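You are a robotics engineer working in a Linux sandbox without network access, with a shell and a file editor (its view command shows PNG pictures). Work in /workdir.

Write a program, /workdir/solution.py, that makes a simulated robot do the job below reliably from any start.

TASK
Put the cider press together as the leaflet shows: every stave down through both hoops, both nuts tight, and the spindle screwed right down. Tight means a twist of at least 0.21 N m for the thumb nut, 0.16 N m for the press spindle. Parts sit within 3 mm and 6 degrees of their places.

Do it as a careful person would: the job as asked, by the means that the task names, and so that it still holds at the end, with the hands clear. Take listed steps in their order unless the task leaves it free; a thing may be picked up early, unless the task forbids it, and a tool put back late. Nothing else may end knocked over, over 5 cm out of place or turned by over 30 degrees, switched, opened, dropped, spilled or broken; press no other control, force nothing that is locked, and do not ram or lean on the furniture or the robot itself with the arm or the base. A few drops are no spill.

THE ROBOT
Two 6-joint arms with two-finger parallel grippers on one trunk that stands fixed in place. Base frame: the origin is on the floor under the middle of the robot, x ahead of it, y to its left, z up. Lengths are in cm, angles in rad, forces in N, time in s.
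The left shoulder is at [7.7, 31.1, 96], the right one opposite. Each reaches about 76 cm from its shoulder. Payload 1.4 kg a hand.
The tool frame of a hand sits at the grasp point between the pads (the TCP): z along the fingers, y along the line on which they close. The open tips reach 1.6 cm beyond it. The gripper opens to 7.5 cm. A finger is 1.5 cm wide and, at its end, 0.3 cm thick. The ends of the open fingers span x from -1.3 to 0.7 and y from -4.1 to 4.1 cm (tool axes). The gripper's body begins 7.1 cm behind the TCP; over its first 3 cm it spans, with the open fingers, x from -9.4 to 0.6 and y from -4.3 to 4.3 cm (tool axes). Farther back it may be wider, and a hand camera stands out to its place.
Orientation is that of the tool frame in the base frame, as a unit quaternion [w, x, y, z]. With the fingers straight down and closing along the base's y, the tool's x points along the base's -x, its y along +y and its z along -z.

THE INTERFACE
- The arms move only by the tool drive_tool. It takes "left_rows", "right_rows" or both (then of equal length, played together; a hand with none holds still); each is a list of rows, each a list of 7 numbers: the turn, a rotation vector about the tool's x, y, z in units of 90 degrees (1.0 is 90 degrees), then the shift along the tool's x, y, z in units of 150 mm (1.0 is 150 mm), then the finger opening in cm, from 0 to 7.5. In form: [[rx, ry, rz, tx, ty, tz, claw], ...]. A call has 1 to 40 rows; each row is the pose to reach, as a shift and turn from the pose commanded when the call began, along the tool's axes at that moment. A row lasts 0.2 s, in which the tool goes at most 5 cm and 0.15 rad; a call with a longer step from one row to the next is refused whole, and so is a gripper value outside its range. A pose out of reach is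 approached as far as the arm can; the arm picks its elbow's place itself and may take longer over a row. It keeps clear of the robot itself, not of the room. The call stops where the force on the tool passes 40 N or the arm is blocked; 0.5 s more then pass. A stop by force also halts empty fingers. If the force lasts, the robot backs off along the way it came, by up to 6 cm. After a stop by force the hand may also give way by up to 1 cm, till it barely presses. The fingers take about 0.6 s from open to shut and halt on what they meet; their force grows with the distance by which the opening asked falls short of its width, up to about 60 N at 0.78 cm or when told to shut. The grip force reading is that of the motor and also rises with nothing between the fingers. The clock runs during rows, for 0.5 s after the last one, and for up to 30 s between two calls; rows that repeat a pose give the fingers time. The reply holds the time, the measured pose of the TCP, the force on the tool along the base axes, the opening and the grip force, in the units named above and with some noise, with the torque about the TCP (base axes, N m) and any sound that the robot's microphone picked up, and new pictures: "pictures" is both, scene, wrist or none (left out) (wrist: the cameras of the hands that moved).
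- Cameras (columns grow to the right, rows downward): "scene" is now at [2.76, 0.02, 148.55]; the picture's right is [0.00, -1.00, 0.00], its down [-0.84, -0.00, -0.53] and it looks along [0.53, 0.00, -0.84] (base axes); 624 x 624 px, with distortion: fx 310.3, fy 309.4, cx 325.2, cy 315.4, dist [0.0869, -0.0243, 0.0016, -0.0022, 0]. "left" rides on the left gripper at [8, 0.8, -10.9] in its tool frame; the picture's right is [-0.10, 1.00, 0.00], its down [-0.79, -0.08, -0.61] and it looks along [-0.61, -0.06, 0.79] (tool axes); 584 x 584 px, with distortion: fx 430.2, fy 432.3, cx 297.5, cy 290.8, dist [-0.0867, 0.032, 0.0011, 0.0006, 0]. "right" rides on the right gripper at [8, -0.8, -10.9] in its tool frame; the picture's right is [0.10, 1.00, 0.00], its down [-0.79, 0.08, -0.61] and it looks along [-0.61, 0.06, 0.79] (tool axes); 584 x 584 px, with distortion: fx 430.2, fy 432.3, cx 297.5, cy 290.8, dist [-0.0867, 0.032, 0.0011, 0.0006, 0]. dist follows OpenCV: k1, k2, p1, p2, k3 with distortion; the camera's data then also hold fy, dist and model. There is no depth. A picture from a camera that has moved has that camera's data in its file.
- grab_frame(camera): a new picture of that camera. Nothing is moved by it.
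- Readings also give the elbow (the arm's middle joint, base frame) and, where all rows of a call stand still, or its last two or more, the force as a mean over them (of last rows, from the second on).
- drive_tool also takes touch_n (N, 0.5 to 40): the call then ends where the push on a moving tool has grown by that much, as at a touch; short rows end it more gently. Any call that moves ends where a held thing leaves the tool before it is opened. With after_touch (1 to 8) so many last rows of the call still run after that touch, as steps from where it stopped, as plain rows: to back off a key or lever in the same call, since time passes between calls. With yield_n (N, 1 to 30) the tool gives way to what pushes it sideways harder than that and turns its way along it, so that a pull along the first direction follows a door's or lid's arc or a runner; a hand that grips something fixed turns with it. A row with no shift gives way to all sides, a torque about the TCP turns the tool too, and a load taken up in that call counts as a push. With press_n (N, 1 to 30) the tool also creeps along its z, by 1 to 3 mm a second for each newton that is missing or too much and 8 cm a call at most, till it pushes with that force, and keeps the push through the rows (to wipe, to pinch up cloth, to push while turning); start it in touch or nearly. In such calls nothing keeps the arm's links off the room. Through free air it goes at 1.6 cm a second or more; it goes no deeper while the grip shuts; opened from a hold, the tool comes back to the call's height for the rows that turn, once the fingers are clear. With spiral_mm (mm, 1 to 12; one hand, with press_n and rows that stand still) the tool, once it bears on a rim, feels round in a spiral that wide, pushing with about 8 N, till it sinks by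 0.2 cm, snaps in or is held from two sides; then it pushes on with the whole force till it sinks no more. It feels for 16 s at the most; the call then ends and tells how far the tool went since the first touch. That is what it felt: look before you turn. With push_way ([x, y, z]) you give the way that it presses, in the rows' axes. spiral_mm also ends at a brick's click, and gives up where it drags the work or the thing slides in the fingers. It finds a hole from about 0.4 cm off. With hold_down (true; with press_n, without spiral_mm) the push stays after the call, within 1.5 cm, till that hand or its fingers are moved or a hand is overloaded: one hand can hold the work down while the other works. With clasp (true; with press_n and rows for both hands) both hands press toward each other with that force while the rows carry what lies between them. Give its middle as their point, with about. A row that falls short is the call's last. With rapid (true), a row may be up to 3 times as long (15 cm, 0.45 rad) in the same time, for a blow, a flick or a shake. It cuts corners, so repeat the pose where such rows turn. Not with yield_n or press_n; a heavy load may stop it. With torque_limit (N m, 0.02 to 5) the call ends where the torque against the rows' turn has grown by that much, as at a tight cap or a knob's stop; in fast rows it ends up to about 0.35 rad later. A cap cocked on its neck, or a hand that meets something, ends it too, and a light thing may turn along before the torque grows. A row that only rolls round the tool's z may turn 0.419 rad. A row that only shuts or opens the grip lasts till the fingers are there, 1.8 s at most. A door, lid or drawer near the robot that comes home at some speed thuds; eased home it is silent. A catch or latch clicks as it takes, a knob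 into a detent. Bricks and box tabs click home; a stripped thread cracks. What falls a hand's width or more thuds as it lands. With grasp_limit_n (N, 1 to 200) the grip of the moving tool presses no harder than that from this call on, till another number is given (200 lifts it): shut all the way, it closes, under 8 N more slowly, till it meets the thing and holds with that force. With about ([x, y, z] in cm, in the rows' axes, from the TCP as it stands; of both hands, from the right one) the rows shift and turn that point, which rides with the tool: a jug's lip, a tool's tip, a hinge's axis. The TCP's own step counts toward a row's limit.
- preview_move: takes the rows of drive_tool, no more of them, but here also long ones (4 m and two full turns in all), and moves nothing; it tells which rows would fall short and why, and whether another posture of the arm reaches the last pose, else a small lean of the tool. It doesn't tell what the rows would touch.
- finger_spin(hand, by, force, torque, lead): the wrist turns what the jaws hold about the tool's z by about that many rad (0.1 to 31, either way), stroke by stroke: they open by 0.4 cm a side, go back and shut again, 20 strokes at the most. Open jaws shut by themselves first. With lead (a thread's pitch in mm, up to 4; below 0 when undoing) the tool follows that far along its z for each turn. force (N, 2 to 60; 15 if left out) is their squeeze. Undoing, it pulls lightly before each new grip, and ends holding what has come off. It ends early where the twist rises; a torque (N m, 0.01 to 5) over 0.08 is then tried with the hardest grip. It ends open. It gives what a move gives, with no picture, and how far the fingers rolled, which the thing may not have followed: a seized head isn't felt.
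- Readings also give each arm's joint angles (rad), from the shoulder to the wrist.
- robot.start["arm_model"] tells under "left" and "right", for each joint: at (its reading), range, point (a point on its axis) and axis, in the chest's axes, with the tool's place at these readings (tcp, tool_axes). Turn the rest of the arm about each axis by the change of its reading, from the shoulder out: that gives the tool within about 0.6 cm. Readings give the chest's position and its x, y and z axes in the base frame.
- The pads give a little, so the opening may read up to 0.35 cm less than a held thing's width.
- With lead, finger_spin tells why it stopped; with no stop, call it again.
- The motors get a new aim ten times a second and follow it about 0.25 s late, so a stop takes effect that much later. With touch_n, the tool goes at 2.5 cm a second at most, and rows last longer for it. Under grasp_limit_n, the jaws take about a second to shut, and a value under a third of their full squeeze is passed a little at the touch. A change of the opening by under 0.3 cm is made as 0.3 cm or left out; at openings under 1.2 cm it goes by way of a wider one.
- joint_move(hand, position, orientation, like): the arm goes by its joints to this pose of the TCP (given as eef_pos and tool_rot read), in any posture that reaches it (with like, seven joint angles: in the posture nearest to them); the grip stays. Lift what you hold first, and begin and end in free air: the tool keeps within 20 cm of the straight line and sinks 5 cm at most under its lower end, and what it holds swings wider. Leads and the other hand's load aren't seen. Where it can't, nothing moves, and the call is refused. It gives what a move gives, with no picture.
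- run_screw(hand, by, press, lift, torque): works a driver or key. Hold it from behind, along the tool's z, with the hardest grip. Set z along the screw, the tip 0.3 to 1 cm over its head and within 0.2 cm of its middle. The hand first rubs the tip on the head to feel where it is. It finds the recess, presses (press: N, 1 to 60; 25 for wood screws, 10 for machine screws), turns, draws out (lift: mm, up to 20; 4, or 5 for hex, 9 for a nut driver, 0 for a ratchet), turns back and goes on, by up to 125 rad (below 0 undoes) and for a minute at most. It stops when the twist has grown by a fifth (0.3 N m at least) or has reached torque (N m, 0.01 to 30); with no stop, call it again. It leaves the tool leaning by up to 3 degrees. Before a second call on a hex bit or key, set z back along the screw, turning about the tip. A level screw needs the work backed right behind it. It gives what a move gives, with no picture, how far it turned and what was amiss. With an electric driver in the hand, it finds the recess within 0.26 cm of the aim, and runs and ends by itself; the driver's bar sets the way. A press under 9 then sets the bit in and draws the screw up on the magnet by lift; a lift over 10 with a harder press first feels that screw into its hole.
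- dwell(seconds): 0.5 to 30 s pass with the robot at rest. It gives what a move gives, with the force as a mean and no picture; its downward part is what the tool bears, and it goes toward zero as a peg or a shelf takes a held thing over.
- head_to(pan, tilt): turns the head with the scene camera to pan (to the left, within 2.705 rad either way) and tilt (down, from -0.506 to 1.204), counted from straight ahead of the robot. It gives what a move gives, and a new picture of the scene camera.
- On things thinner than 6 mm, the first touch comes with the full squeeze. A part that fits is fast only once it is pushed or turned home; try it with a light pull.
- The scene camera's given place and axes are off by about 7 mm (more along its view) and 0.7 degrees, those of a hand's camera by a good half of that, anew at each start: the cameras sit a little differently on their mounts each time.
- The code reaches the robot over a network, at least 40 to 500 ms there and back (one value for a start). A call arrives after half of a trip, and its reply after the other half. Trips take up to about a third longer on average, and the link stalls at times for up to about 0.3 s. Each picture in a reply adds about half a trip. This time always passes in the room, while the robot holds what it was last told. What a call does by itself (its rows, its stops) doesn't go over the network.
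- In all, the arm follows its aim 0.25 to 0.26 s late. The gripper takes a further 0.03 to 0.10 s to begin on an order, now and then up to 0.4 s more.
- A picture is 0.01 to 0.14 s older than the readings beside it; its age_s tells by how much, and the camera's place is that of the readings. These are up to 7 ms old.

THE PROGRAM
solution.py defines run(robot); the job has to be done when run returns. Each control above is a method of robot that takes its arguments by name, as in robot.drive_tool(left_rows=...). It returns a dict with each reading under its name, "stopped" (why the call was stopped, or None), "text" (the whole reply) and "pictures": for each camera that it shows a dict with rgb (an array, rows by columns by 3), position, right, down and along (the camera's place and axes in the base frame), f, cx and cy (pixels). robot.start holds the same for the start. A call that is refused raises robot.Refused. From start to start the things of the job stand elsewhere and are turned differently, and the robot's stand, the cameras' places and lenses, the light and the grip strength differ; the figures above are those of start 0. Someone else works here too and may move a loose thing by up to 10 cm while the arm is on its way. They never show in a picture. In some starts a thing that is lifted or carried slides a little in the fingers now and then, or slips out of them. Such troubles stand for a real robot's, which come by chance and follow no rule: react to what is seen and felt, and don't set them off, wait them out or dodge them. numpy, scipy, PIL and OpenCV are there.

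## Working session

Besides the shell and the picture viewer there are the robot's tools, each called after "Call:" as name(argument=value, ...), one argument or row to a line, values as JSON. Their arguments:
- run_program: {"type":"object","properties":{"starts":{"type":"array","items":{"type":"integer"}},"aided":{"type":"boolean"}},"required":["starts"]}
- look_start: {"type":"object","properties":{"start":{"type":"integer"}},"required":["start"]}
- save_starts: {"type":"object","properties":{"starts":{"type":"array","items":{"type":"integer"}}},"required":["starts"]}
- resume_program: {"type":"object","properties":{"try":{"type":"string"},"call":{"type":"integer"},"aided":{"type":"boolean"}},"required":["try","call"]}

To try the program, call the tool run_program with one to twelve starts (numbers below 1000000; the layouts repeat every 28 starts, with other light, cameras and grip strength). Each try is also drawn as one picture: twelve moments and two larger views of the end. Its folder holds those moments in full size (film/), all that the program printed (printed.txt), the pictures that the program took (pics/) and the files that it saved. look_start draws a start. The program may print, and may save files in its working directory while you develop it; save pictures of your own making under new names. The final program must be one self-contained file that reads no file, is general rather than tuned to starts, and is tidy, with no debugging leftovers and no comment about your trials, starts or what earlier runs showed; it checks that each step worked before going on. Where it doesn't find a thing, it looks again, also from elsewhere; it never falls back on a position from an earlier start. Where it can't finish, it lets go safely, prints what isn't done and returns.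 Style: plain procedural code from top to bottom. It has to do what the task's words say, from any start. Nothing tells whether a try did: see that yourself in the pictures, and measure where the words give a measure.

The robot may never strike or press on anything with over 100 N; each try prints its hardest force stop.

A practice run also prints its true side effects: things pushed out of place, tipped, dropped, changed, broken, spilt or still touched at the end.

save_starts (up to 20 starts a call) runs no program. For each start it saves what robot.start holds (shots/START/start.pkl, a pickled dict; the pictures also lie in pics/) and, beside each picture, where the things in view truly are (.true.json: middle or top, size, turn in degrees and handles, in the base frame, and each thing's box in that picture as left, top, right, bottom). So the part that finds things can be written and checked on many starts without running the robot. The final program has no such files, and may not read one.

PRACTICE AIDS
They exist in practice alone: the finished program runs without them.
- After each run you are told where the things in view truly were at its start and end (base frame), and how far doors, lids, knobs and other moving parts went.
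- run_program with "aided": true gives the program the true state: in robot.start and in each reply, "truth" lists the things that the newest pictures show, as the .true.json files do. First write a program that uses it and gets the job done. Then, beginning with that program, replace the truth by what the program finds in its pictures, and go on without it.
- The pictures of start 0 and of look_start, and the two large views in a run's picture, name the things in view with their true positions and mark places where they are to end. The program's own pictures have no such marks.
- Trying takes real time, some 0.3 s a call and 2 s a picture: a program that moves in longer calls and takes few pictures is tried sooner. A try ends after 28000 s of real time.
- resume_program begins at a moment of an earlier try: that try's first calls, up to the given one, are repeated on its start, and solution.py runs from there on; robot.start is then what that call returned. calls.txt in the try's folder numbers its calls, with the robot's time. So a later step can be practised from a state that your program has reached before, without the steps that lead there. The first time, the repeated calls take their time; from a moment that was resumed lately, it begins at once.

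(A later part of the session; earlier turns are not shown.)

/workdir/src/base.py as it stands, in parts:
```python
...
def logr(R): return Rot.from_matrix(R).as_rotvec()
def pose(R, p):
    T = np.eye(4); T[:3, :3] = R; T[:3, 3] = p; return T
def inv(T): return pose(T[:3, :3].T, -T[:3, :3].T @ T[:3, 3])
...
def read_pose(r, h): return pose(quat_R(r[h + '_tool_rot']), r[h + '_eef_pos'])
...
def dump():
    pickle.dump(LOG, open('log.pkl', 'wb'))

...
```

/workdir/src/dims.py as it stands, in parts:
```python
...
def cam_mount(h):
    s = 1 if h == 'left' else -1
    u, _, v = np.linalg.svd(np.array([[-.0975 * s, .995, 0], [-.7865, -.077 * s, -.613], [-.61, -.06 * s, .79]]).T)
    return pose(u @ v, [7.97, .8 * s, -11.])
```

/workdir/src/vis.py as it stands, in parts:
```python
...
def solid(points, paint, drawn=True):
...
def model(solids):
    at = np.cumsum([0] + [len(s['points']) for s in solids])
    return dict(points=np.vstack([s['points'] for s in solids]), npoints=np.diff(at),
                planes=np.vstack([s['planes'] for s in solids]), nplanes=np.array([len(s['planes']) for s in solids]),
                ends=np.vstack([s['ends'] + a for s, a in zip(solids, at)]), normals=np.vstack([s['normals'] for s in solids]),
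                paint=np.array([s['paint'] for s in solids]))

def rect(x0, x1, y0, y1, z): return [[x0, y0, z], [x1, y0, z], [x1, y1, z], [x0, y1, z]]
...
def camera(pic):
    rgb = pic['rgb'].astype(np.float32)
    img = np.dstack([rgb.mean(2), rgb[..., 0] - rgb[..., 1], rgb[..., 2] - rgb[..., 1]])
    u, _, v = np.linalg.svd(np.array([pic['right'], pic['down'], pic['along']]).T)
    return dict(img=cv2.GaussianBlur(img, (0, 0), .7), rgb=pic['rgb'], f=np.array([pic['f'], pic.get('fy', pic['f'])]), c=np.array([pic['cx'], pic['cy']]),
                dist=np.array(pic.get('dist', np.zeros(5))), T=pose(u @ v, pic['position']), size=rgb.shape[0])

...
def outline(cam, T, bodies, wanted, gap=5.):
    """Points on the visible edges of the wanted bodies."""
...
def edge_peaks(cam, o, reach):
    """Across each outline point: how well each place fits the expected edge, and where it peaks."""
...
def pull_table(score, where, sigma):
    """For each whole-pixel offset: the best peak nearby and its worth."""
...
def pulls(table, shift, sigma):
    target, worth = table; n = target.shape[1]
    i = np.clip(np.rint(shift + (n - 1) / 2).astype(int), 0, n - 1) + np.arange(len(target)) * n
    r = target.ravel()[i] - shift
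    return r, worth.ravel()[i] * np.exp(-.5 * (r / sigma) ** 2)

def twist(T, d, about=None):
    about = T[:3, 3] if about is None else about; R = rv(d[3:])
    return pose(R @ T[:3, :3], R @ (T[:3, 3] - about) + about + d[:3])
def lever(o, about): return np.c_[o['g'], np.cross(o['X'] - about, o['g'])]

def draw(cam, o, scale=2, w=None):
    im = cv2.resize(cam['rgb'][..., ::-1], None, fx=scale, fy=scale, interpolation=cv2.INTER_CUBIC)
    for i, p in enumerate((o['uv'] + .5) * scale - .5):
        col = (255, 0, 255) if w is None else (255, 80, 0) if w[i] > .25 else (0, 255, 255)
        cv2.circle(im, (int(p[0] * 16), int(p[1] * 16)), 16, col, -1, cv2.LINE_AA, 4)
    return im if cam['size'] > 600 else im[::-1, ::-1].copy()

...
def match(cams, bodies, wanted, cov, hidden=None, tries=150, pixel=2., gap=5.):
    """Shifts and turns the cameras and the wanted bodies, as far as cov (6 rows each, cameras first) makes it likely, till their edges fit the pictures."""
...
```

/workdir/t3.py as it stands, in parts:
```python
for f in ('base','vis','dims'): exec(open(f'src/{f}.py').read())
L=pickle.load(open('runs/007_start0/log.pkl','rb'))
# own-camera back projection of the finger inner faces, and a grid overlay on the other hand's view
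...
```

View /workdir/start0/pics/000_scene.png

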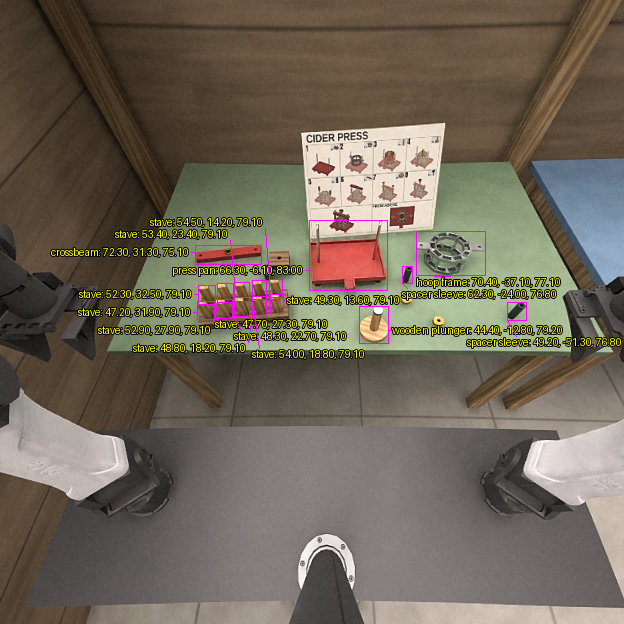

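```bash
cd /workdir; ls -t v | head -50; ls runs; cat ba0.py ba1.py ba2.py; cat src/e3.py src/e4.py; cat mont.py crop.py
```

```text
a.png
o43.png
o42.png
o41.png
o40.png
o38.png
o37.png
o36.png
o35.png
o34.png
o32.png
o31.png
o30.png
o29.png
o28.png
o27.png
o26.png
o25.png
o23.png
o22.png
o21.png
o19.png
o18.png
o17.png
o16.png
o15.png
o14.png
o13.png
o12.png
o10.png
o09.png
o08.png
o07.png
o06.png
o05.png
o04.png
o03.png
o02.png
b.png
m3.png
m2.png
m1.png
m0.png
002_start1
004_start0
005_start0
005_start10
005_start13
005_start2
005_start6
005_start7
006_start22
007_start0
for f in ('base','vis','dims'): exec(open(f'src/{f}.py').read())
L=pickle.load(open('runs/006_start22/log.pkl','rb'))
st=pickle.load(open('shots/22/start.pkl','rb'))
def P(x,y,yaw,z=74): return pose(Rz(np.radians(yaw)),[x,y,z])
a=np.radians(-83)
B=[('pan',P(45.1-1.4*np.sin(a),7+1.4*np.cos(a),-83)),('hoop',P(55.4,-29.9,-100)),('plunger',P(34.1,-13.1,0)),('beam',P(26.5,8.4,90)),('sleeve',P(32.6,-31.6,0)),('sleeve',P(26.5,-12.8,0)),('rack',P(39.3,42.0,-88))]
for x,y in [(36.3,51.1),(36.5,46.5),(36.7,41.9),(36.9,37.3),(37.1,32.7),(41.5,51.3),(41.7,46.7),(41.9,42.1),(42.1,37.5),(42.3,33.0)]: B.append(('stave',P(x,y,-88,74.6)))
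M={k:build(k) for k in DIM if k!='finger'}
views=[]
for i,e in enumerate(L):
    for h,p in e['r']['pictures'].items(): views.append(dict(h=h,i=i,cam=camera(p),r=e['r']))
if __name__=='__main__':
    bodies=[(M[k],T) for k,T in B]; ims=[]
    for v in views:
        t0=time.time(); h=v['h']
        hid=None if h=='scene' else (lambda i,T: hand_bodies(T@inv(cam_mount(h)),7.5))
        n=len(B); cov=np.zeros((6*n+6,)*2); cov[:6,:6]=np.diag([.7]*3+[.015 if h=='scene' else .04]*3)**2
        f=match([v['cam']],bodies,list(range(n)),cov,hid,tries=300)
        v['T']=f['cams'][0]; o=f['outlines'][0]
        print(v['i'],h,f['d'][:3],np.degrees(f['d'][3:6]),len(f['w']),round(f['w'].mean(),2),round(time.time()-t0,1))
        cv2.imwrite(f'v/o{v["i"]:02d}.png',draw(v['cam'],o,2,o['w']))
    pickle.dump([v['T'] for v in views],open('ba_cams.pkl','wb'))
exec(open('ba0.py').read().split("if __name__")[0])
import copy, json
Ts=pickle.load(open('ba_cams.pkl','rb'))
for v,T in zip(views,Ts): v['T']=T
def pt(i,u,w,z):
    v=[v for v in views if v['i']==i][0]; c=dict(v['cam'],T=v['T']); return on_level(c,[583-u,583-w],z)
if os.path.exists('ba_state.pkl') and 'new' not in sys.argv:
    B,Ts,D=pickle.load(open('ba_state.pkl','rb'))
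    for v,T in zip(views,Ts): v['T']=T
    for k in D:
        for n in D[k]:
            if k in DIM and n in DIM[k] and k!='finger' and f'{k}.{n}' not in sys.argv: DIM[k][n]=D[k][n]
else:
    DIM['pan'].update(rod=8.4,zf=2.6,zr=3.6,z0=1.8,sz0=2.2,szr=3.2); DIM['hoop']['rod']=8.4; DIM['beam']['rod']=8.4
    p=pt(16,435,382,75.6); B.append(('nut',P(p[0],p[1],0)))
    p=pt(6,284,226,75.6); B.append(('nut',P(p[0],p[1],0)))
    p=pt(43,112,372,77.5); a=pt(43,38,398,77.5); b=pt(43,125,441,77.5); B.append(('block',P(p[0],p[1],np.degrees(np.arctan2(b[1]-a[1],b[0]-a[0])))))
    a=pt(43,230,369,74.45); b=pt(43,362,412,76.1); z=(b-a)/np.linalg.norm(b-a); x=np.cross([0,0,1],z); x/=np.linalg.norm(x)
    B.append(('spindle',pose(np.c_[x,np.cross(z,x),z],a))); print(np.linalg.norm(b-a))
    B0=None
B0=copy.deepcopy(B)
names=[(k,n) for k in DIM if k!='finger' for n in DIM[k] if (k,n) not in [('pan','hx'),('stave','a'),('stave','b'),('plunger','r'),('stave','c'),('stave','cz'),('spindle','ck'),('nut','c')]]
D0=copy.deepcopy(DIM)
nv,nb=len(views),len(B); N=6*nv+6*nb+len(names)
for sigma in [float(a) for a in sys.argv[1].split(',')]:
    M={k:build(k) for k in DIM if k!='finger'}; dP={}
    for k,n in names:
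        d=dict(DIM[k]); d[n]+=1e-3; dP[k,n]=(np.vstack([p for p,c in shape(k,d)])-M[k]['points'])/1e-3
    H=np.zeros((N,N)); g=np.zeros(N); tot=[]
    bodies=[(M[k],T) for k,T in B]
    for i,v in enumerate(views):
        h=v['h']; hid=[] if h=='scene' else hand_bodies(v['T']@inv(cam_mount(h)),7.5)
        o=outline(v['cam'],v['T'],bodies+hid,list(range(nb)),3.)
        sc,wh=edge_peaks(v['cam'],o,int(3*sigma+2)); r,w=pulls(pull_table(sc,wh,sigma),np.zeros(len(sc)),sigma); o['w']=w; o['r']=r; v['o']=o
        J=np.zeros((len(r),N)); J[:,6*i:6*i+6]=-lever(o,v['T'][:3,3])
        for j,(k,T) in enumerate(B):
            m=o['body']==j; J[m,6*(nv+j):6*(nv+j)+6]=lever(o,T[:3,3])[m]
            for q,(kk,n) in enumerate(names):
                if kk==k:
                    d=dP[k,n]; s=o['s'][m,None]; J[m,6*(nv+nb)+q]=(((1-s)*d[o['ends'][m,0]]+s*d[o['ends'][m,1]])@T[:3,:3].T*o['g'][m]).sum(1)
        ww=w/(1.5*sigma)**2; H+=(J.T*ww)@J; g+=J.T@(ww*r); tot.append(w.mean())
        s=np.array([1.]*3+[.05]*3); dd=np.r_[v['T'][:3,3]-v['cam']['T'][:3,3],logr(v['T'][:3,:3]@v['cam']['T'][:3,:3].T)]
        H[6*i:6*i+6,6*i:6*i+6]+=np.diag(s**-2); g[6*i:6*i+6]-=dd/s**2
    for j,(k,T) in enumerate(B):
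        s=np.array([.03,.03,1e-3,1e-4,1e-4,.006]); T0=B0[j][1]
        if k in('nut','block','rack','pan'): s[[0,1,5]]=[1,1,.1]
        if k=='stave': s[[3,4,5]]=.01
        if k=='spindle': s=np.array([1,1,.3,.2,.2,.2])
        dd=np.r_[T[:3,3]-T0[:3,3],logr(T[:3,:3]@T0[:3,:3].T)]; a=6*(nv+j)
        H[a:a+6,a:a+6]+=np.diag(s**-2.); g[a:a+6]-=dd/s**2
    for q,(k,n) in enumerate(names): H[6*(nv+nb)+q,6*(nv+nb)+q]+=1/(.06 if n in('c','cz','ck','rt','rz','sw','wall') else .2)**2
    x=np.linalg.solve(H,g)
    for i,v in enumerate(views): v['T']=twist(v['T'],x[6*i:6*i+6])
    B=[(k,twist(T,x[6*(nv+j):6*(nv+j)+6])) for j,(k,T) in enumerate(B)]
    for q,(k,n) in enumerate(names): DIM[k][n]+=x[6*(nv+nb)+q]
    print(sigma,round(np.mean(tot),3),end='; ')
print(np.array(tot))
for k in DIM:
    if k!='finger': print(' %s=dict(%s),'%(k,', '.join('%s=%.2f'%a for a in DIM[k].items())))
print([(k,T[:3,3],round(np.degrees(np.arctan2(T[1,0],T[0,0])),1)) for k,T in B if k!='stave'])
pickle.dump((B,[v['T'] for v in views],DIM),open('ba_state.pkl','wb'))
for v in views: cv2.imwrite(f'v/o{v["i"]:02d}.png',draw(v['cam'],v['o'],2,v['o']['w']))
exec(open('ba0.py').read().split("if __name__")[0])
B,Ts,D=pickle.load(open('ba_state.pkl','rb'))
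for v,T in zip(views,Ts):
    if v['h']=='scene': continue
    h=v['h']; R=read_pose(v['r'],h); Tt=T@inv(inv(R)@v['cam']['T']); q=joints(v['r'],h)
    dq=ik(h,Tt)-ik(h,R) if ik(h,Tt) is not None else np.zeros(6)
    print(v['i'],h[0],'q',q,'tcp',Tt[:3,3]-R[:3,3],'rot(tool)',np.degrees(logr(R[:3,:3].T@Tt[:3,:3])),'dq',np.degrees(dq).round(1))
def run(robot):
    begin(robot)
    tr={}
    for t in robot.start['truth']: tr.setdefault(t['name'],[]).append(np.array(t['centre']))
    def park(h): jmove(h,pose(tool_R(1.0*(1 if h=='left' else -1),.3),[24,55*(1 if h=='left' else -1),102]))
    def up(h):
        T=S[h].copy()
        for z in (99,97,95):
            T[2,3]=max(z,S[h][2,3])
            if margin(h,T)>.02: return move(h,T)
    def views(h,p,lst):
        for dpsi,tilt,d,x in lst:
            T=view_pose(h,p,azim(h,p)+np.radians(dpsi),np.radians(tilt),d,x)
            if margin(h,T)<.03: say('skip',p,dpsi,tilt,d); continue
            r=jmove(h,T,pictures='wrist',hold=2); say(len(LOG),p,dpsi,tilt,d,r['stopped'],err(h))
    park('left'); park('right'); note('scene',robot.grab_frame(camera='scene'))
    p=tr['hoop frame'][0]
    views('right',p,[(0,10,19,-1),(0,10,11,-1),(50,10,11,-1),(100,0,11,-1),(-50,10,11,-1),(-100,0,11,-1),(0,0,9,-1),(0,30,12,-1),(0,45,14,-1),(0,0,14,0)])
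    up('right')
    p=tr['wooden plunger'][0]
    views('right',p,[(0,0,16,0),(60,-10,16,0),(-40,15,14,0)])
    p=np.array([32.6,-31.6,77])
    views('right',p,[(0,0,16,0),(0,0,8,0),(60,0,7,0),(0,-15,7,0),(-60,10,7,0)])
    up('right')
    p=tr['press pan'][0]-[0,0,3]
    views('right',p,[(0,20,22,-3),(-30,30,22,-3),(20,40,24,-3),(-60,20,22,-3)])
    park('right')
    views('left',p,[(0,20,22,-3),(30,30,22,-3),(-20,40,24,-3),(70,15,21,-3),(-70,15,21,-3)])
    p=tr['crossbeam'][0]
    views('left',p,[(0,0,22,-2),(40,0,20,-2),(45,0,12,-1),(-20,0,12,-1),(45,-15,8,0)])
    up('left')
    p=np.mean(tr['stave'],0)
    views('left',p,[(0,0,18,-2),(0,20,14,-2),(70,10,14,-2),(-70,10,14,-2),(0,0,9,0)])
    up('left')
    p=np.array([47,24,76.])
    views('left',p,[(0,10,18,-2),(0,0,11,-2),(60,0,11,-2),(-50,0,11,-2)])
    up('left'); park('left')
    dump()
def run(robot):
    begin(robot)
    robot.head_to(pan=0.,tilt=1.2)
    L=pose(tool_R(-1.25,1.45),[30,13,103])
    jmove('left',pose(tool_R(-.3,.6),[36,25,102])); jmove('left',L)
    for g in (7.5,2.0):
      for psi in (0,np.pi/2,np.pi*.75,-np.pi/4):
        R=tool_R(psi,0.); T=pose(R,np.array([33,-8,96.5])+R@[4.4,0,0])
        if margin('right',T)<.01: say('skip',psi); continue
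        r=jmove('right',T,grip=g,hold=3,pictures='both'); note('L',robot.grab_frame(camera='left')); say(len(LOG),g,psi,r['stopped'],r['right_gripper_width'])
    r=jmove('right',T,grip=0,hold=6,pictures='wrist'); say(r['right_gripper_width'],r['right_grip_force'])
    jmove('left',pose(tool_R(-.3,.6),[36,35,102]))
    for g in (0,2.,4.): r=jmove('left',S['left'],grip=g,hold=6,pictures='wrist'); say(r['left_gripper_width'],r['left_grip_force'])
    # pan: right rod
    t=[t for t in robot.start['truth'] if t['name']=='press pan'][0]
    a=np.radians(t['yaw']); ex=np.array([np.cos(a),np.sin(a),0]); ey=np.array([-np.sin(a),np.cos(a),0])
    c=np.array(t['centre'])+1.4*ey; rod=c+8.2*ex; rod[2]=84
    T=pose(tool_R(azim('right',rod),.75),rod)
    pre=T@pose(np.eye(3),[0,0,-9])
    jmove('right',shift(pre,[0,0,8]),grip=7.5); move('right',pre,pictures='wrist',hold=2); r=move('right',T,step=1.,pictures='wrist',hold=2); say(r['right_wrist_force'])
    r=move('right',T,grip=0,hold=5,pictures='both'); say(r['right_gripper_width'],r['right_grip_force'],r['right_wrist_force'],err('right'))
    for d in ([-1,0,0],[-3,0,0],[-6,0,0],[-9,0,0],[-9,0,1],[-9,0,2],[-9,0,4],[-9,0,6],[-9,0,0]):
        r=move('right',shift(T,d),step=.5,hold=3,pictures='both'); say(d,r['stopped'],r['right_wrist_force'],r['right_ft_torque'],err('right'),[ (x['centre'],x['yaw'],x['tilt']) for x in r['truth'] if x['name']=='press pan'])
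    move('right',S['right'],grip=7.5,hold=4); move('right',S['right']@pose(np.eye(3),[0,0,-10]))
    dump()
import sys, numpy as np, cv2
# usage: mont.py out ncol scale files...
out=sys.argv[1]; nc=int(sys.argv[2]); sc=float(sys.argv[3]); tiles=[]
for f in sys.argv[4:]:
    im=cv2.imread(f)
    if ('left' in f or 'right' in f) and '/pics/' in f: im=im[::-1,::-1]
    im=cv2.resize(im,(int(584*sc),int(584*sc)),interpolation=cv2.INTER_CUBIC if sc>1 else cv2.INTER_AREA)
    cv2.putText(im,f.split('/')[-1][:-4],(5,20),0,.6,(0,255,255),2); tiles.append(im)
while len(tiles)%nc: tiles.append(tiles[0]*0)
cv2.imwrite(out,np.vstack([np.hstack(tiles[k:k+nc]) for k in range(0,len(tiles),nc)]))
import sys, numpy as np, cv2
# usage: crop.py out ncol scale file:x0:y0:w:h ...  (coordinates in the upright picture)
out=sys.argv[1]; nc=int(sys.argv[2]); sc=float(sys.argv[3]); tiles=[]
for a in sys.argv[4:]:
    f,*b=a.split(':'); x,y,w,h=map(int,b)
    im=cv2.imread(f)
    if ('left' in f or 'right' in f) and '/pics/' in f: im=im[::-1,::-1]
    im=cv2.resize(im[y:y+h,x:x+w],None,fx=sc,fy=sc,interpolation=cv2.INTER_CUBIC); tiles.append(im)
H=max(t.shape[0] for t in tiles); W=max(t.shape[1] for t in tiles)
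tiles=[np.pad(t,((0,H-t.shape[0]),(0,W-t.shape[1]),(0,0))) for t in tiles]
while len(tiles)%nc: tiles.append(tiles[0]*0)
cv2.imwrite(out,np.vstack([np.hstack(tiles[k:k+nc]) for k in range(0,len(tiles),nc)]))
```

```bash
cd /workdir; ls runs/007_start0/pics | head -80; ls runs/006_start22/pics | wc -l; python mont.py v/a.png 3 0.8 $(ls runs/007_start0/pics/*left.png | head -6)
```

```text
000_left.json
000_left.png
000_right.json
000_right.png
000_scene.json
000_scene.png
001_scene.json
001_scene.png
005_right.json
005_right.png
005_scene.json
005_scene.png
006_left.json
006_left.png
007_right.json
007_right.png
007_scene.json
007_scene.png
008_left.json
008_left.png
009_right.json
009_right.png
009_scene.json
009_scene.png
010_left.json
010_left.png
011_right.json
011_right.png
011_scene.json
011_scene.png
012_left.json
012_left.png
013_right.json
013_right.png
013_scene.json
013_scene.png
014_left.json
014_left.png
015_right.json
015_right.png
015_scene.json
015_scene.png
016_left.json
016_left.png
017_right.json
017_right.png
017_scene.json
017_scene.png
018_left.json
018_left.png
019_right.json
019_right.png
019_scene.json
019_scene.png
020_left.json
020_left.png
021_right.json
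021_right.png
024_left.json
024_left.png
025_left.json
025_left.png
027_left.json
027_left.png
030_right.json
030_right.png
031_right.json
031_right.png
032_right.json
032_right.png
032_scene.json
032_scene.png
033_right.json
033_right.png
033_scene.json
033_scene.png
034_right.json
034_right.png
034_scene.json
034_scene.png
80
```

View /workdir/v/a.png

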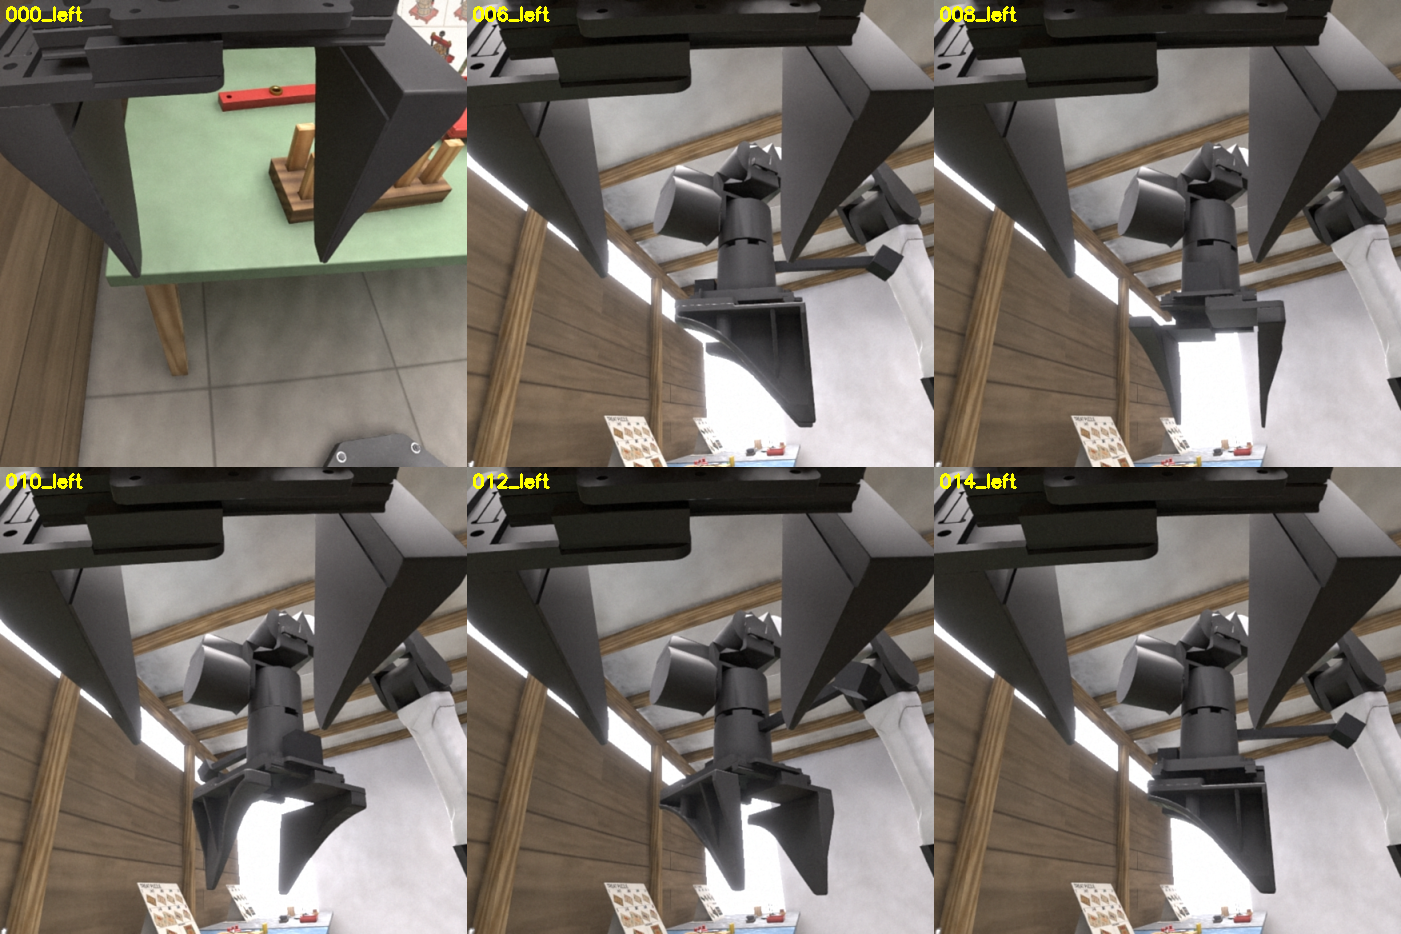

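```bash
cd /workdir; python crop.py v/a.png 2 2.4 runs/007_start0/pics/006_left.png:200:170:380:390 runs/007_start0/pics/008_left.png:180:170:300:390; python mont.py v/b.png 2 1.4 shots/3/pics/000_left.png shots/3/pics/000_right.png; ls shots/3/pics
```

```text
000_left.json
000_left.png
000_left.true.json
000_right.json
000_right.png
000_right.true.json
000_scene.json
000_scene.png
000_scene.true.json
```

View /workdir/v/a.png

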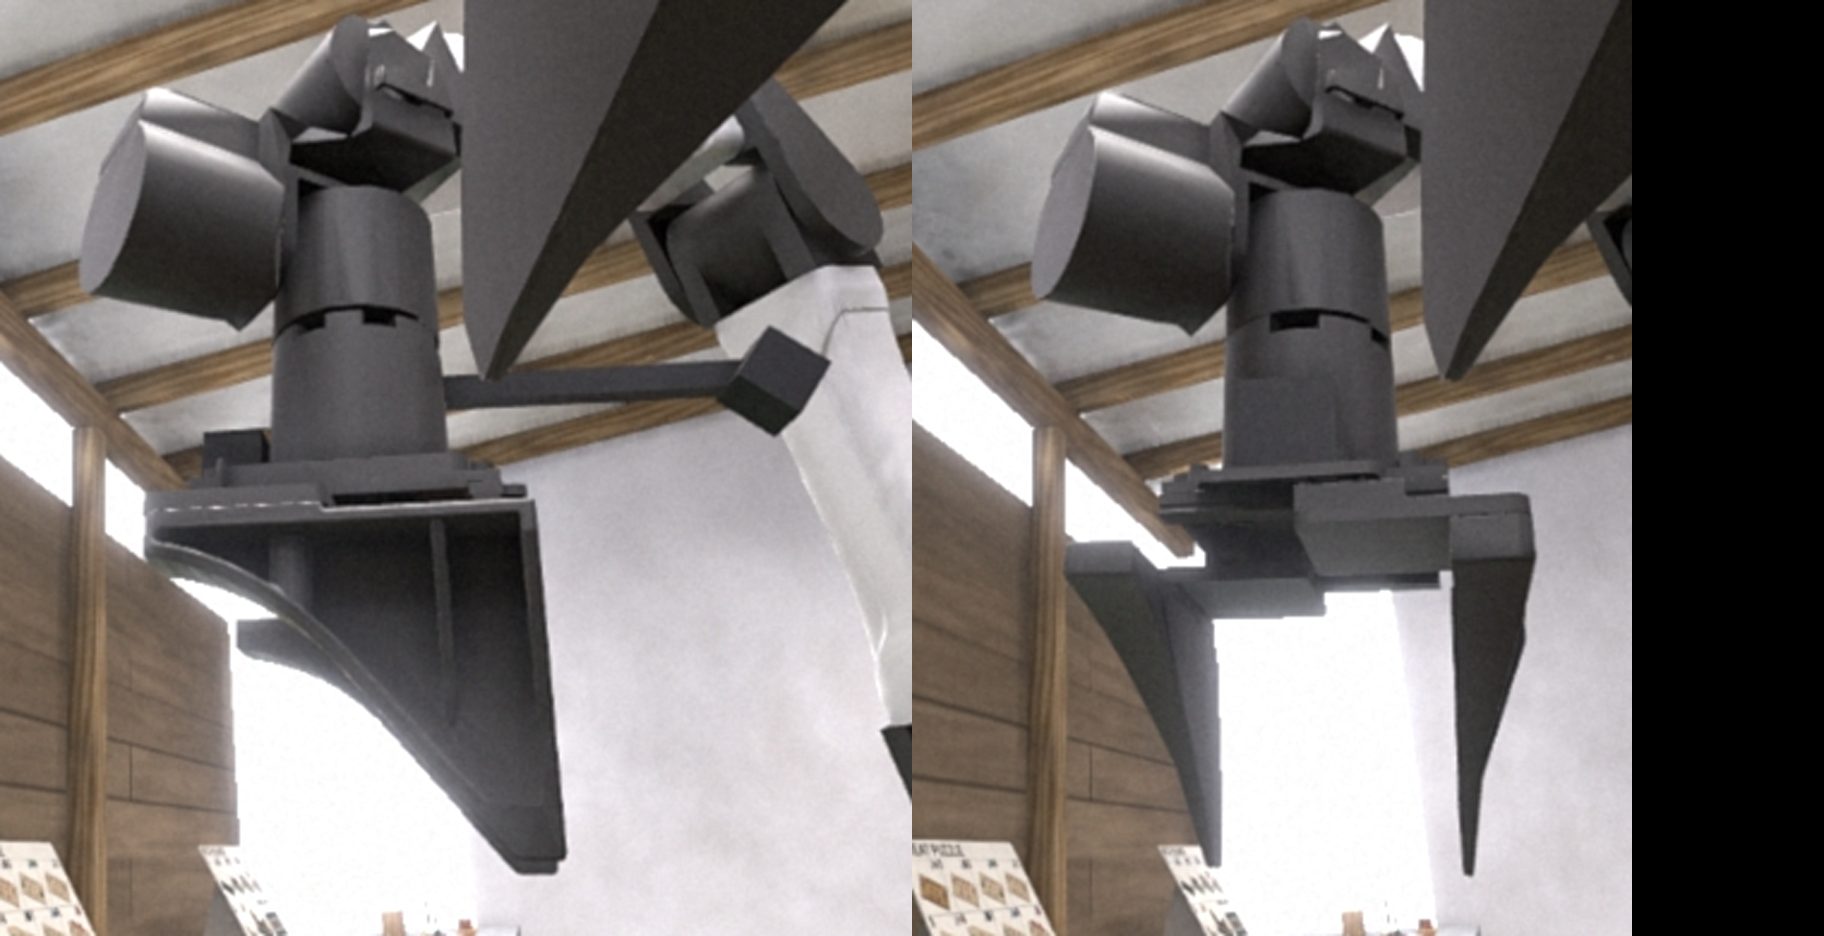

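View /workdir/v/b.png

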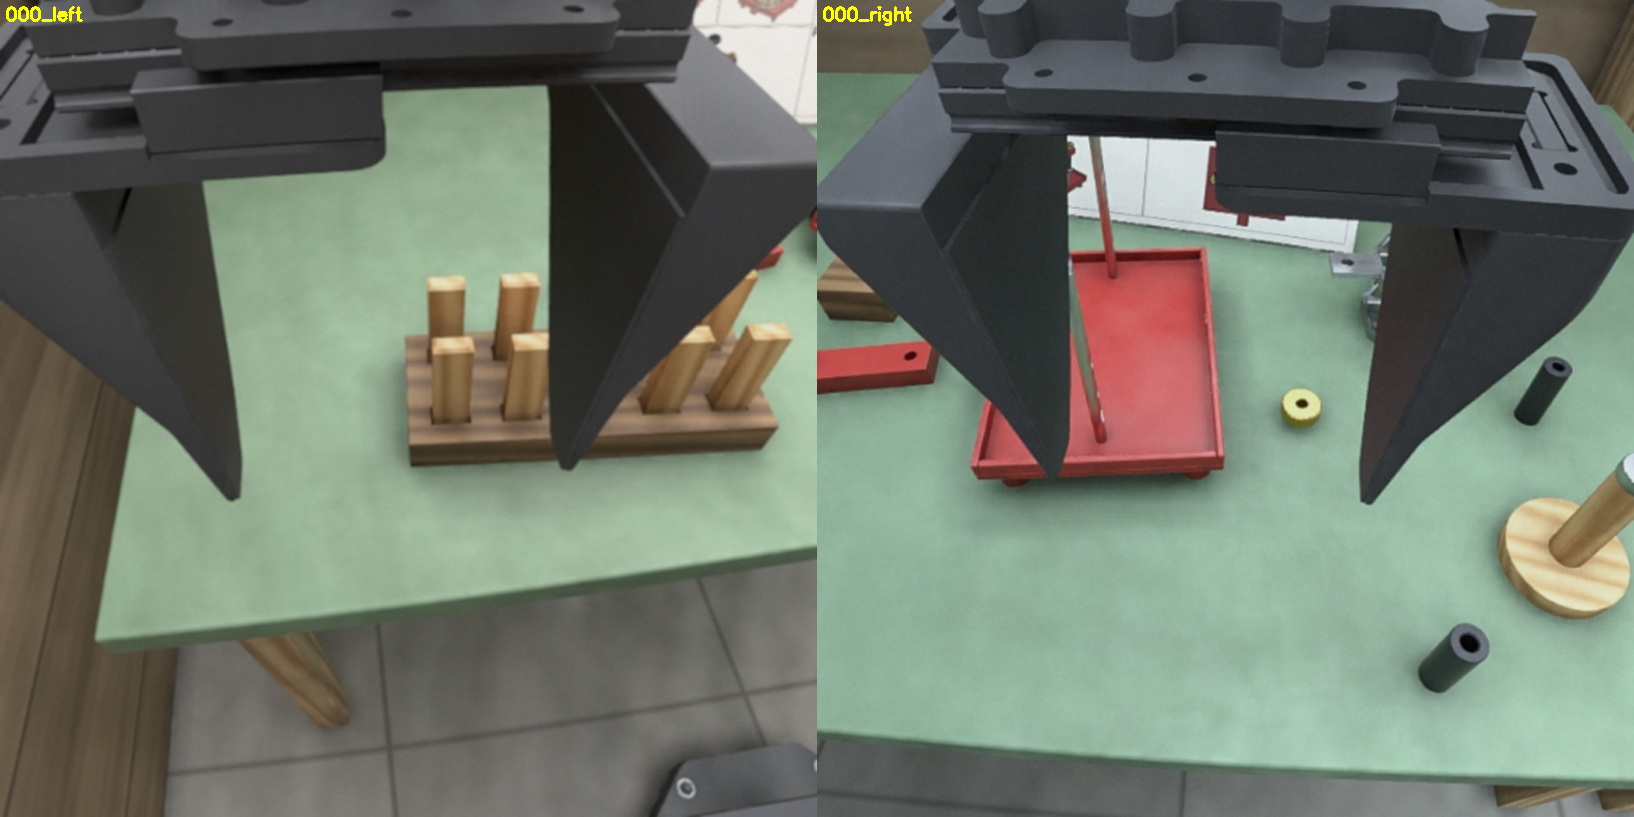

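```bash
cd /workdir; cat > t1.py <<'E'
for f in ('base','vis','dims'): exec(open(f'src/{f}.py').read())
for k in range(0,28,4):
    st=pickle.load(open(f'shots/{k}/start.pkl','rb'))
    for h in ('left','right'):
        p=st['pictures'][h]; c=camera(p); D=inv(read_pose(st,h))@c['T']
        print(k,h,D[:3,3],np.degrees(logr(cam_mount(h)[:3,:3].T@D[:3,:3])),c['f'],c['c'],c['dist'],st[h+'_gripper_width'])
E
OMP_NUM_THREADS=1 python t1.py; python crop.py v/a.png 4 2 $(for k in 1 2 5 8; do echo shots/$k/pics/000_left.png:100:220:360:170; done | head -2) $(for k in 5 8; do echo shots/$k/pics/000_left.png:100:220:360:170; done) ; python crop.py v/a.png 2 2.4 $(for k in 1 2 5 8 9 12; do echo shots/$k/pics/000_left.png:100:240:360:150; done)
```

```text
0 left [  7.96   0.81 -11.  ] [-0.02 -0.07 -0.04] [430.2 432.3] [297.5 290.8] [-0.09  0.03  0.    0.    0.  ] 7.5
0 right [  7.98  -0.8  -11.  ] [-0.05 -0.13 -0.13] [430.2 432.3] [297.5 290.8] [-0.09  0.03  0.    0.    0.  ] 7.5
4 left [  8.07   0.85 -11.  ] [-0.07 -0.1  -0.04] [430.2 432.3] [297.5 290.8] [-0.09  0.03  0.    0.    0.  ] 7.51
4 right [  7.95  -0.74 -10.98] [ 0.05 -0.11 -0.05] [430.2 432.3] [297.5 290.8] [-0.09  0.03  0.    0.    0.  ] 7.51
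8 left [  7.96   0.74 -10.96] [ 0.03 -0.02  0.02] [430.2 432.3] [297.5 290.8] [-0.09  0.03  0.    0.    0.  ] 7.49
8 right [  7.99  -0.84 -11.01] [0.14 0.06 0.04] [430.2 432.3] [297.5 290.8] [-0.09  0.03  0.    0.    0.  ] 7.49
12 left [  8.06   0.79 -11.  ] [ 0.01 -0.02 -0.01] [430.2 432.3] [297.5 290.8] [-0.09  0.03  0.    0.    0.  ] 7.5
12 right [  8.06  -0.74 -11.  ] [ 0.01 -0.04 -0.02] [430.2 432.3] [297.5 290.8] [-0.09  0.03  0.    0.    0.  ] 7.5
16 left [  8.03   0.71 -11.04] [ 0.13  0.11 -0.14] [430.2 432.3] [297.5 290.8] [-0.09  0.03  0.    0.    0.  ] 7.5
16 right [  8.13  -0.8  -10.98] [ 0.    0.06 -0.17] [430.2 432.3] [297.5 290.8] [-0.09  0.03  0.    0.    0.  ] 7.5
20 left [  7.97   0.71 -11.  ] [0.11 0.08 0.06] [430.2 432.3] [297.5 290.8] [-0.09  0.03  0.    0.    0.  ] 7.5
20 right [  8.04  -0.88 -11.03] [0.05 0.1  0.04] [430.2 432.3] [297.5 290.8] [-0.09  0.03  0.    0.    0.  ] 7.5
24 left [  8.06   0.82 -11.  ] [0.15 0.07 0.08] [430.2 432.3] [297.5 290.8] [-0.09  0.03  0.    0.    0.  ] 7.5
24 right [  8.03  -0.75 -11.  ] [ 0.02 -0.06  0.01] [430.2 432.3] [297.5 290.8] [-0.09  0.03  0.    0.    0.  ] 7.5
```

View /workdir/v/a.png

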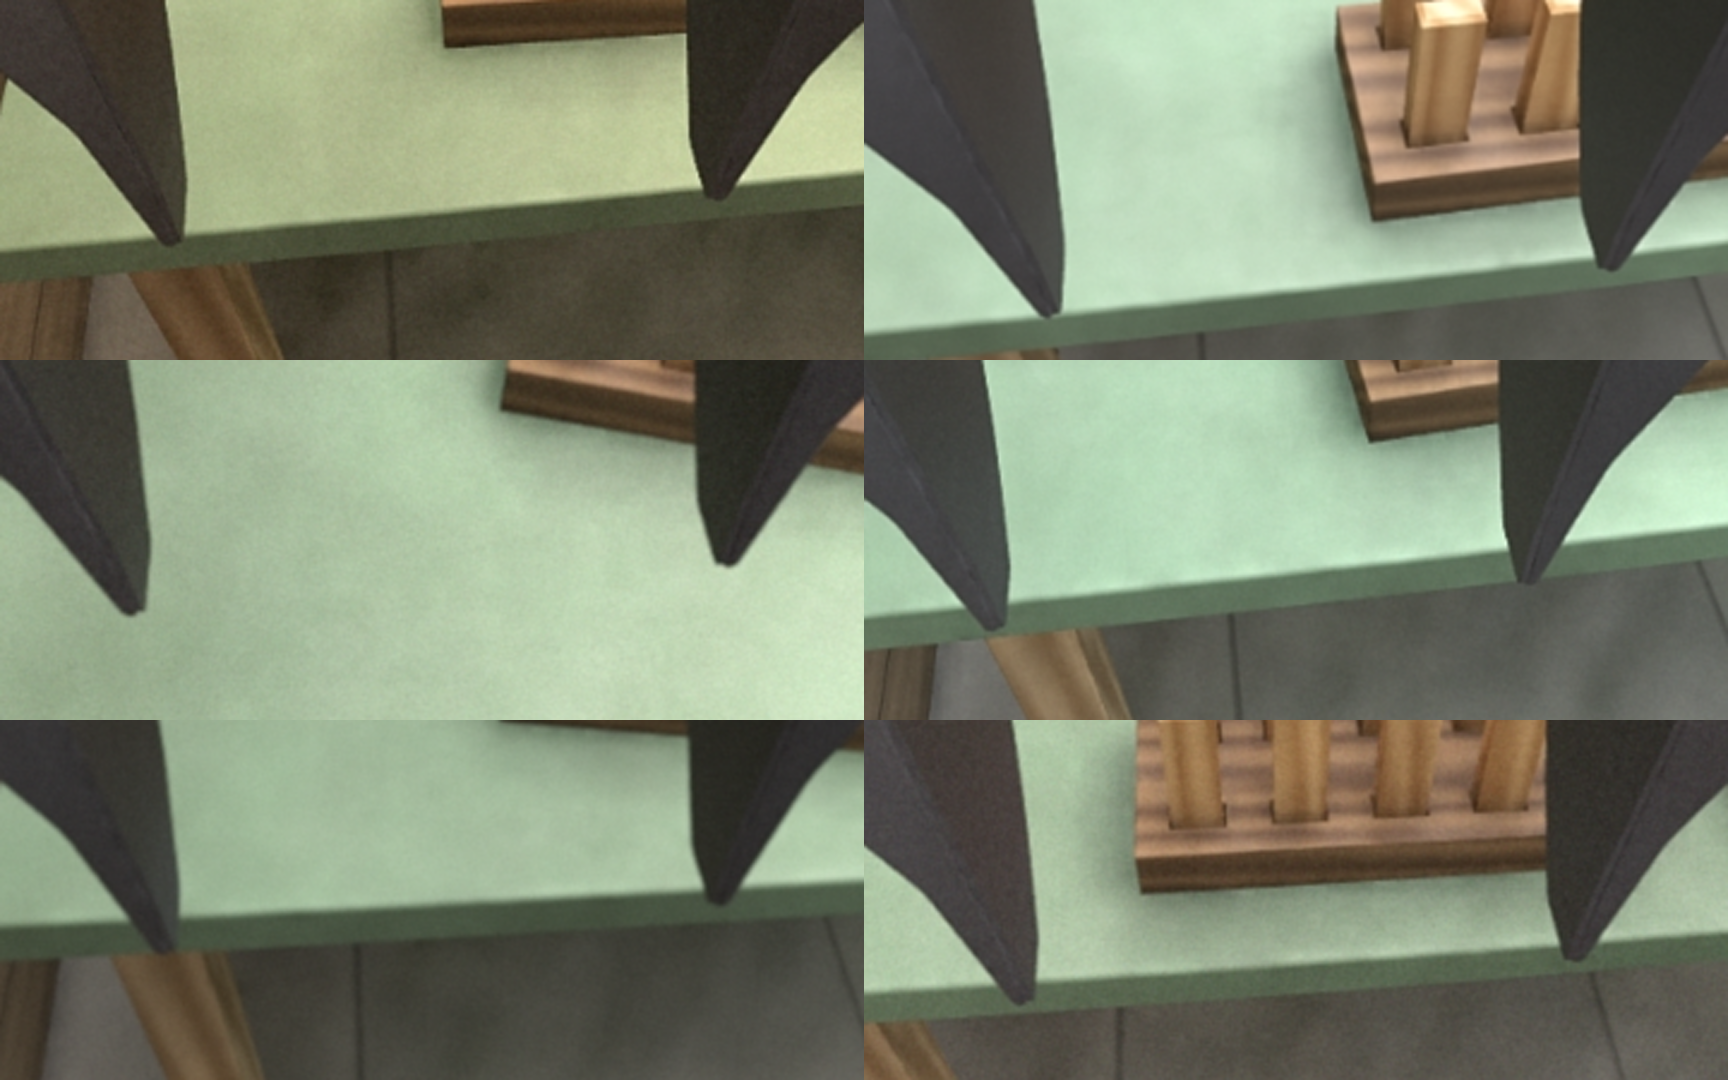

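```bash
cd /workdir; cat > fb.py <<'E'
for f in ('base','vis','dims'): exec(open(f'src/{f}.py').read())
L6=pickle.load(open('runs/006_start22/log.pkl','rb')); L7=pickle.load(open('runs/007_start0/log.pkl','rb'))
Ds=[inv(cam_mount(h))@inv(read_pose(e['r'],h))@camera(p)['T'] for e in L6 for h,p in e['r']['pictures'].items() if h!='scene']
a=np.array([np.r_[D[:3,3],np.degrees(logr(D[:3,:3]))] for D in Ds]); print(a.mean(0).round(3),a.std(0).round(3))
F={}
for s in 'AB':
    for k,(z,xf,t,xb) in enumerate([(1.6,.6,.3,-.5),(-1.2,.6,.65,-2.85),(-4.2,.6,1.8,-5.4)]):
        F.update({f'{s}xf{k}':xf,f'{s}t{k}':t,f'{s}xb{k}':xb,f'{s}y{k}':0.})
    F[s+'z0']=1.6; F[s+'z1']=-1.2
def fshape(F,s,sg):
    zs=[F[s+'z0'],F[s+'z1'],-4.2]
    sec=[rect(F[f'{s}xb{k}'],F[f'{s}xf{k}'],sg*F[f'{s}y{k}'],sg*F[f'{s}t{k}'],zs[k]) for k in range(3)]
    return [np.array(sec[0]+sec[1]),np.array(sec[1]+sec[2])]
views=[]; groups=0
for k in range(28):
    st=pickle.load(open(f'shots/{k}/start.pkl','rb'))
    for h in ('left','right'): views.append(dict(h=h,cam=camera(st['pictures'][h]),w=st[h+'_gripper_width'],g=groups)); groups+=1
for L,n in ((L6,4),(L7,1)):
    for h in ('left','right'):
        vs=[dict(h=h,cam=camera(e['r']['pictures'][h]),w=e['r'][h+'_gripper_width'],g=groups) for e in L if h in e['r']['pictures'] and h+'_gripper_width' in e['r'] and (L is L6 or e['r'][h+'_gripper_width']!=7.5 and e['r'][h+'_grip_force']<20)]
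        views+=vs[::n]; groups+=1
print(len(views),[v['w'] for v in views[56:]])
names=list(F); F0=dict(F)
if os.path.exists('fb.pkl') and 'new' not in sys.argv: F,mounts=pickle.load(open('fb.pkl','rb'))
else: mounts=None
def bodies_of(F,h,w):
    m=1 if h=='left' else -1
    out=[(model([solid(p,BLACK) for p in fshape(F,s,sg*m)]),pose(np.eye(3),[0,sg*m*w/2,0])) for s,sg in (('A',1),('B',-1))]
    return out+[(model([solid(box(-9.4,1.2,-8,8,-10,-4.2),BLACK)]),np.eye(4))]
if mounts is None:
    mounts={}
    for v in views:
        if v['g'] in mounts: continue
        c=dict(v['cam'],T=cam_mount(v['h'])); cov=np.zeros((18,18)); cov[:6,:6]=np.diag([.25]*3+[.005]*3)**2
        f=match([c],bodies_of(F,v['h'],v['w']),[0,1],cov); mounts[v['g']]=f['cams'][0]
N=6*groups+len(names)
for sigma in [float(a) for a in sys.argv[1].split(',')]:
    H=np.zeros((N,N)); g=np.zeros(N); tot=[]
    for v in views:
        m=1 if v['h']=='left' else -1; T=mounts[v['g']]; B=bodies_of(F,v['h'],v['w'])
        o=outline(v['cam'],T,B,[0,1],4.); k=(o['paint']==GREEN).any(1); o={a:b[k] for a,b in o.items()}
        sc,wh=edge_peaks(v['cam'],o,int(3*sigma+2)); r,w=pulls(pull_table(sc,wh,sigma),np.zeros(len(sc)),sigma); o['w']=w; v['o']=o
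        J=np.zeros((len(r),N)); J[:,6*v['g']:6*v['g']+6]=-lever(o,T[:3,3])
        for j,(s,sg) in enumerate((('A',1),('B',-1))):
            mm=o['body']==j; P0=np.vstack(fshape(F,s,sg*m))
            for q,n in enumerate(names):
                if n[0]!=s: continue
                d=(np.vstack(fshape({**F,n:F[n]+1e-3},s,sg*m))-P0)/1e-3; t=o['s'][mm,None]
                J[mm,6*groups+q]=(((1-t)*d[o['ends'][mm,0]]+t*d[o['ends'][mm,1]])*o['g'][mm]).sum(1)
        ww=w/(1.5*sigma)**2; H+=(J.T*ww)@J; g+=J.T@(ww*r); tot.append(w.mean())
    dev=[]
    for gi in range(groups):
        h=[v['h'] for v in views if v['g']==gi][0]; T=mounts[gi]; T0=cam_mount(h); s=np.array([.22]*3+[.005]*3)
        dd=np.r_[T[:3,3]-T0[:3,3],logr(T[:3,:3]@T0[:3,:3].T)]; a=6*gi; H[a:a+6,a:a+6]+=np.diag(s**-2); g[a:a+6]-=dd/s**2; dev.append(dd)
    for q,n in enumerate(names):
        s=.03 if n[1]=='y' or n[1:]=='z0' else .1 if n[1:] in('xf0',) else .6; H[6*groups+q,6*groups+q]+=s**-2; g[6*groups+q]-=(F[n]-F0[n])/s**2
    x=np.linalg.solve(H,g)
    for gi in range(groups): mounts[gi]=twist(mounts[gi],x[6*gi:6*gi+6])
    for q,n in enumerate(names): F[n]+=x[6*groups+q]
    print(sigma,round(np.mean(tot),3),end='; ')
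print(); dev=np.array(dev)*[1,1,1,57,57,57]; print(dev.mean(0),dev.std(0)); print(np.array(tot))
for s in 'AB': print({n:round(float(F[n]),2) for n in names if n[0]==s})
pickle.dump((F,mounts),open('fb.pkl','wb'))
ims=[draw(views[i]['cam'],views[i]['o'],2,views[i]['o']['w'])[150:800,100:1100] for i in (6,7,-1,-4)]
cv2.imwrite('v/a.png',np.vstack([np.hstack(ims[:2]),np.hstack(ims[2:])]))
E
OMP_NUM_THREADS=1 python fb.py 8,8,6,6,4,4,3,3,2,2,2,1.5,1.5,1,1,1 new
```

```text
[-0.02 -0.04 -0.05  0.08 -0.04  0.04] [0.08 0.04 0.03 0.05 0.05 0.04]
74 [7.49, 7.49, 7.49, 7.49, 7.49, 7.49, 7.49, 7.49, 7.49, 7.49, 2.0, 4.0, 2.0, 2.0, 2.0, 2.0, 7.44, 7.44]
8.0 0.639; 8.0 0.669; 6.0 0.663; 6.0 0.671; 4.0 0.659; 4.0 0.673; 3.0 0.667; 3.0 0.676; 2.0 0.667; 2.0 0.677; 2.0 0.678; 1.5 0.672; 1.5 0.676; 1.0 0.666; 1.0 0.671; 1.0 0.672; 
[ 0.   -0.03  0.06 -0.03  0.02  0.03] [0.31 0.26 0.41 0.17 0.13 0.12]
[0.65 0.85 0.71 0.56 0.73 0.74 0.62 0.62 0.22 0.75 0.67 0.66 0.6  0.82 0.69 0.74 0.69 0.8  0.65 0.84 0.58 0.83 0.56 0.59 0.72 0.54 0.64 0.72 0.16 0.7  0.58 0.63 0.66
 0.49 0.62 0.78 0.7  0.64 0.53 0.48 0.58 0.56 0.53 0.79 0.62 0.62 0.64 0.55 0.68 0.71 0.69 0.74 0.66 0.83 0.82 0.68 0.76 0.69 0.77 0.67 0.49 0.84 0.83 0.68 0.86 0.72
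 0.76 0.76 0.84 0.59 0.61 0.79 0.8  0.79]
{'Axf0': 0.57, 'At0': 0.3, 'Axb0': -0.59, 'Ay0': 0.02, 'Axf1': 0.6, 'At1': 0.76, 'Axb1': -2.59, 'Ay1': -0.01, 'Axf2': 0.62, 'At2': 2.01, 'Axb2': -5.4, 'Ay2': 0.0, 'Az0': 1.57, 'Az1': -1.18}
{'Bxf0': 0.58, 'Bt0': 0.3, 'Bxb0': -0.55, 'By0': 0.02, 'Bxf1': 0.65, 'Bt1': 0.74, 'Bxb1': -2.8, 'By1': 0.01, 'Bxf2': 0.68, 'Bt2': 1.95, 'Bxb2': -5.4, 'By2': 0.0, 'Bz0': 1.56, 'Bz1': -1.2}
```

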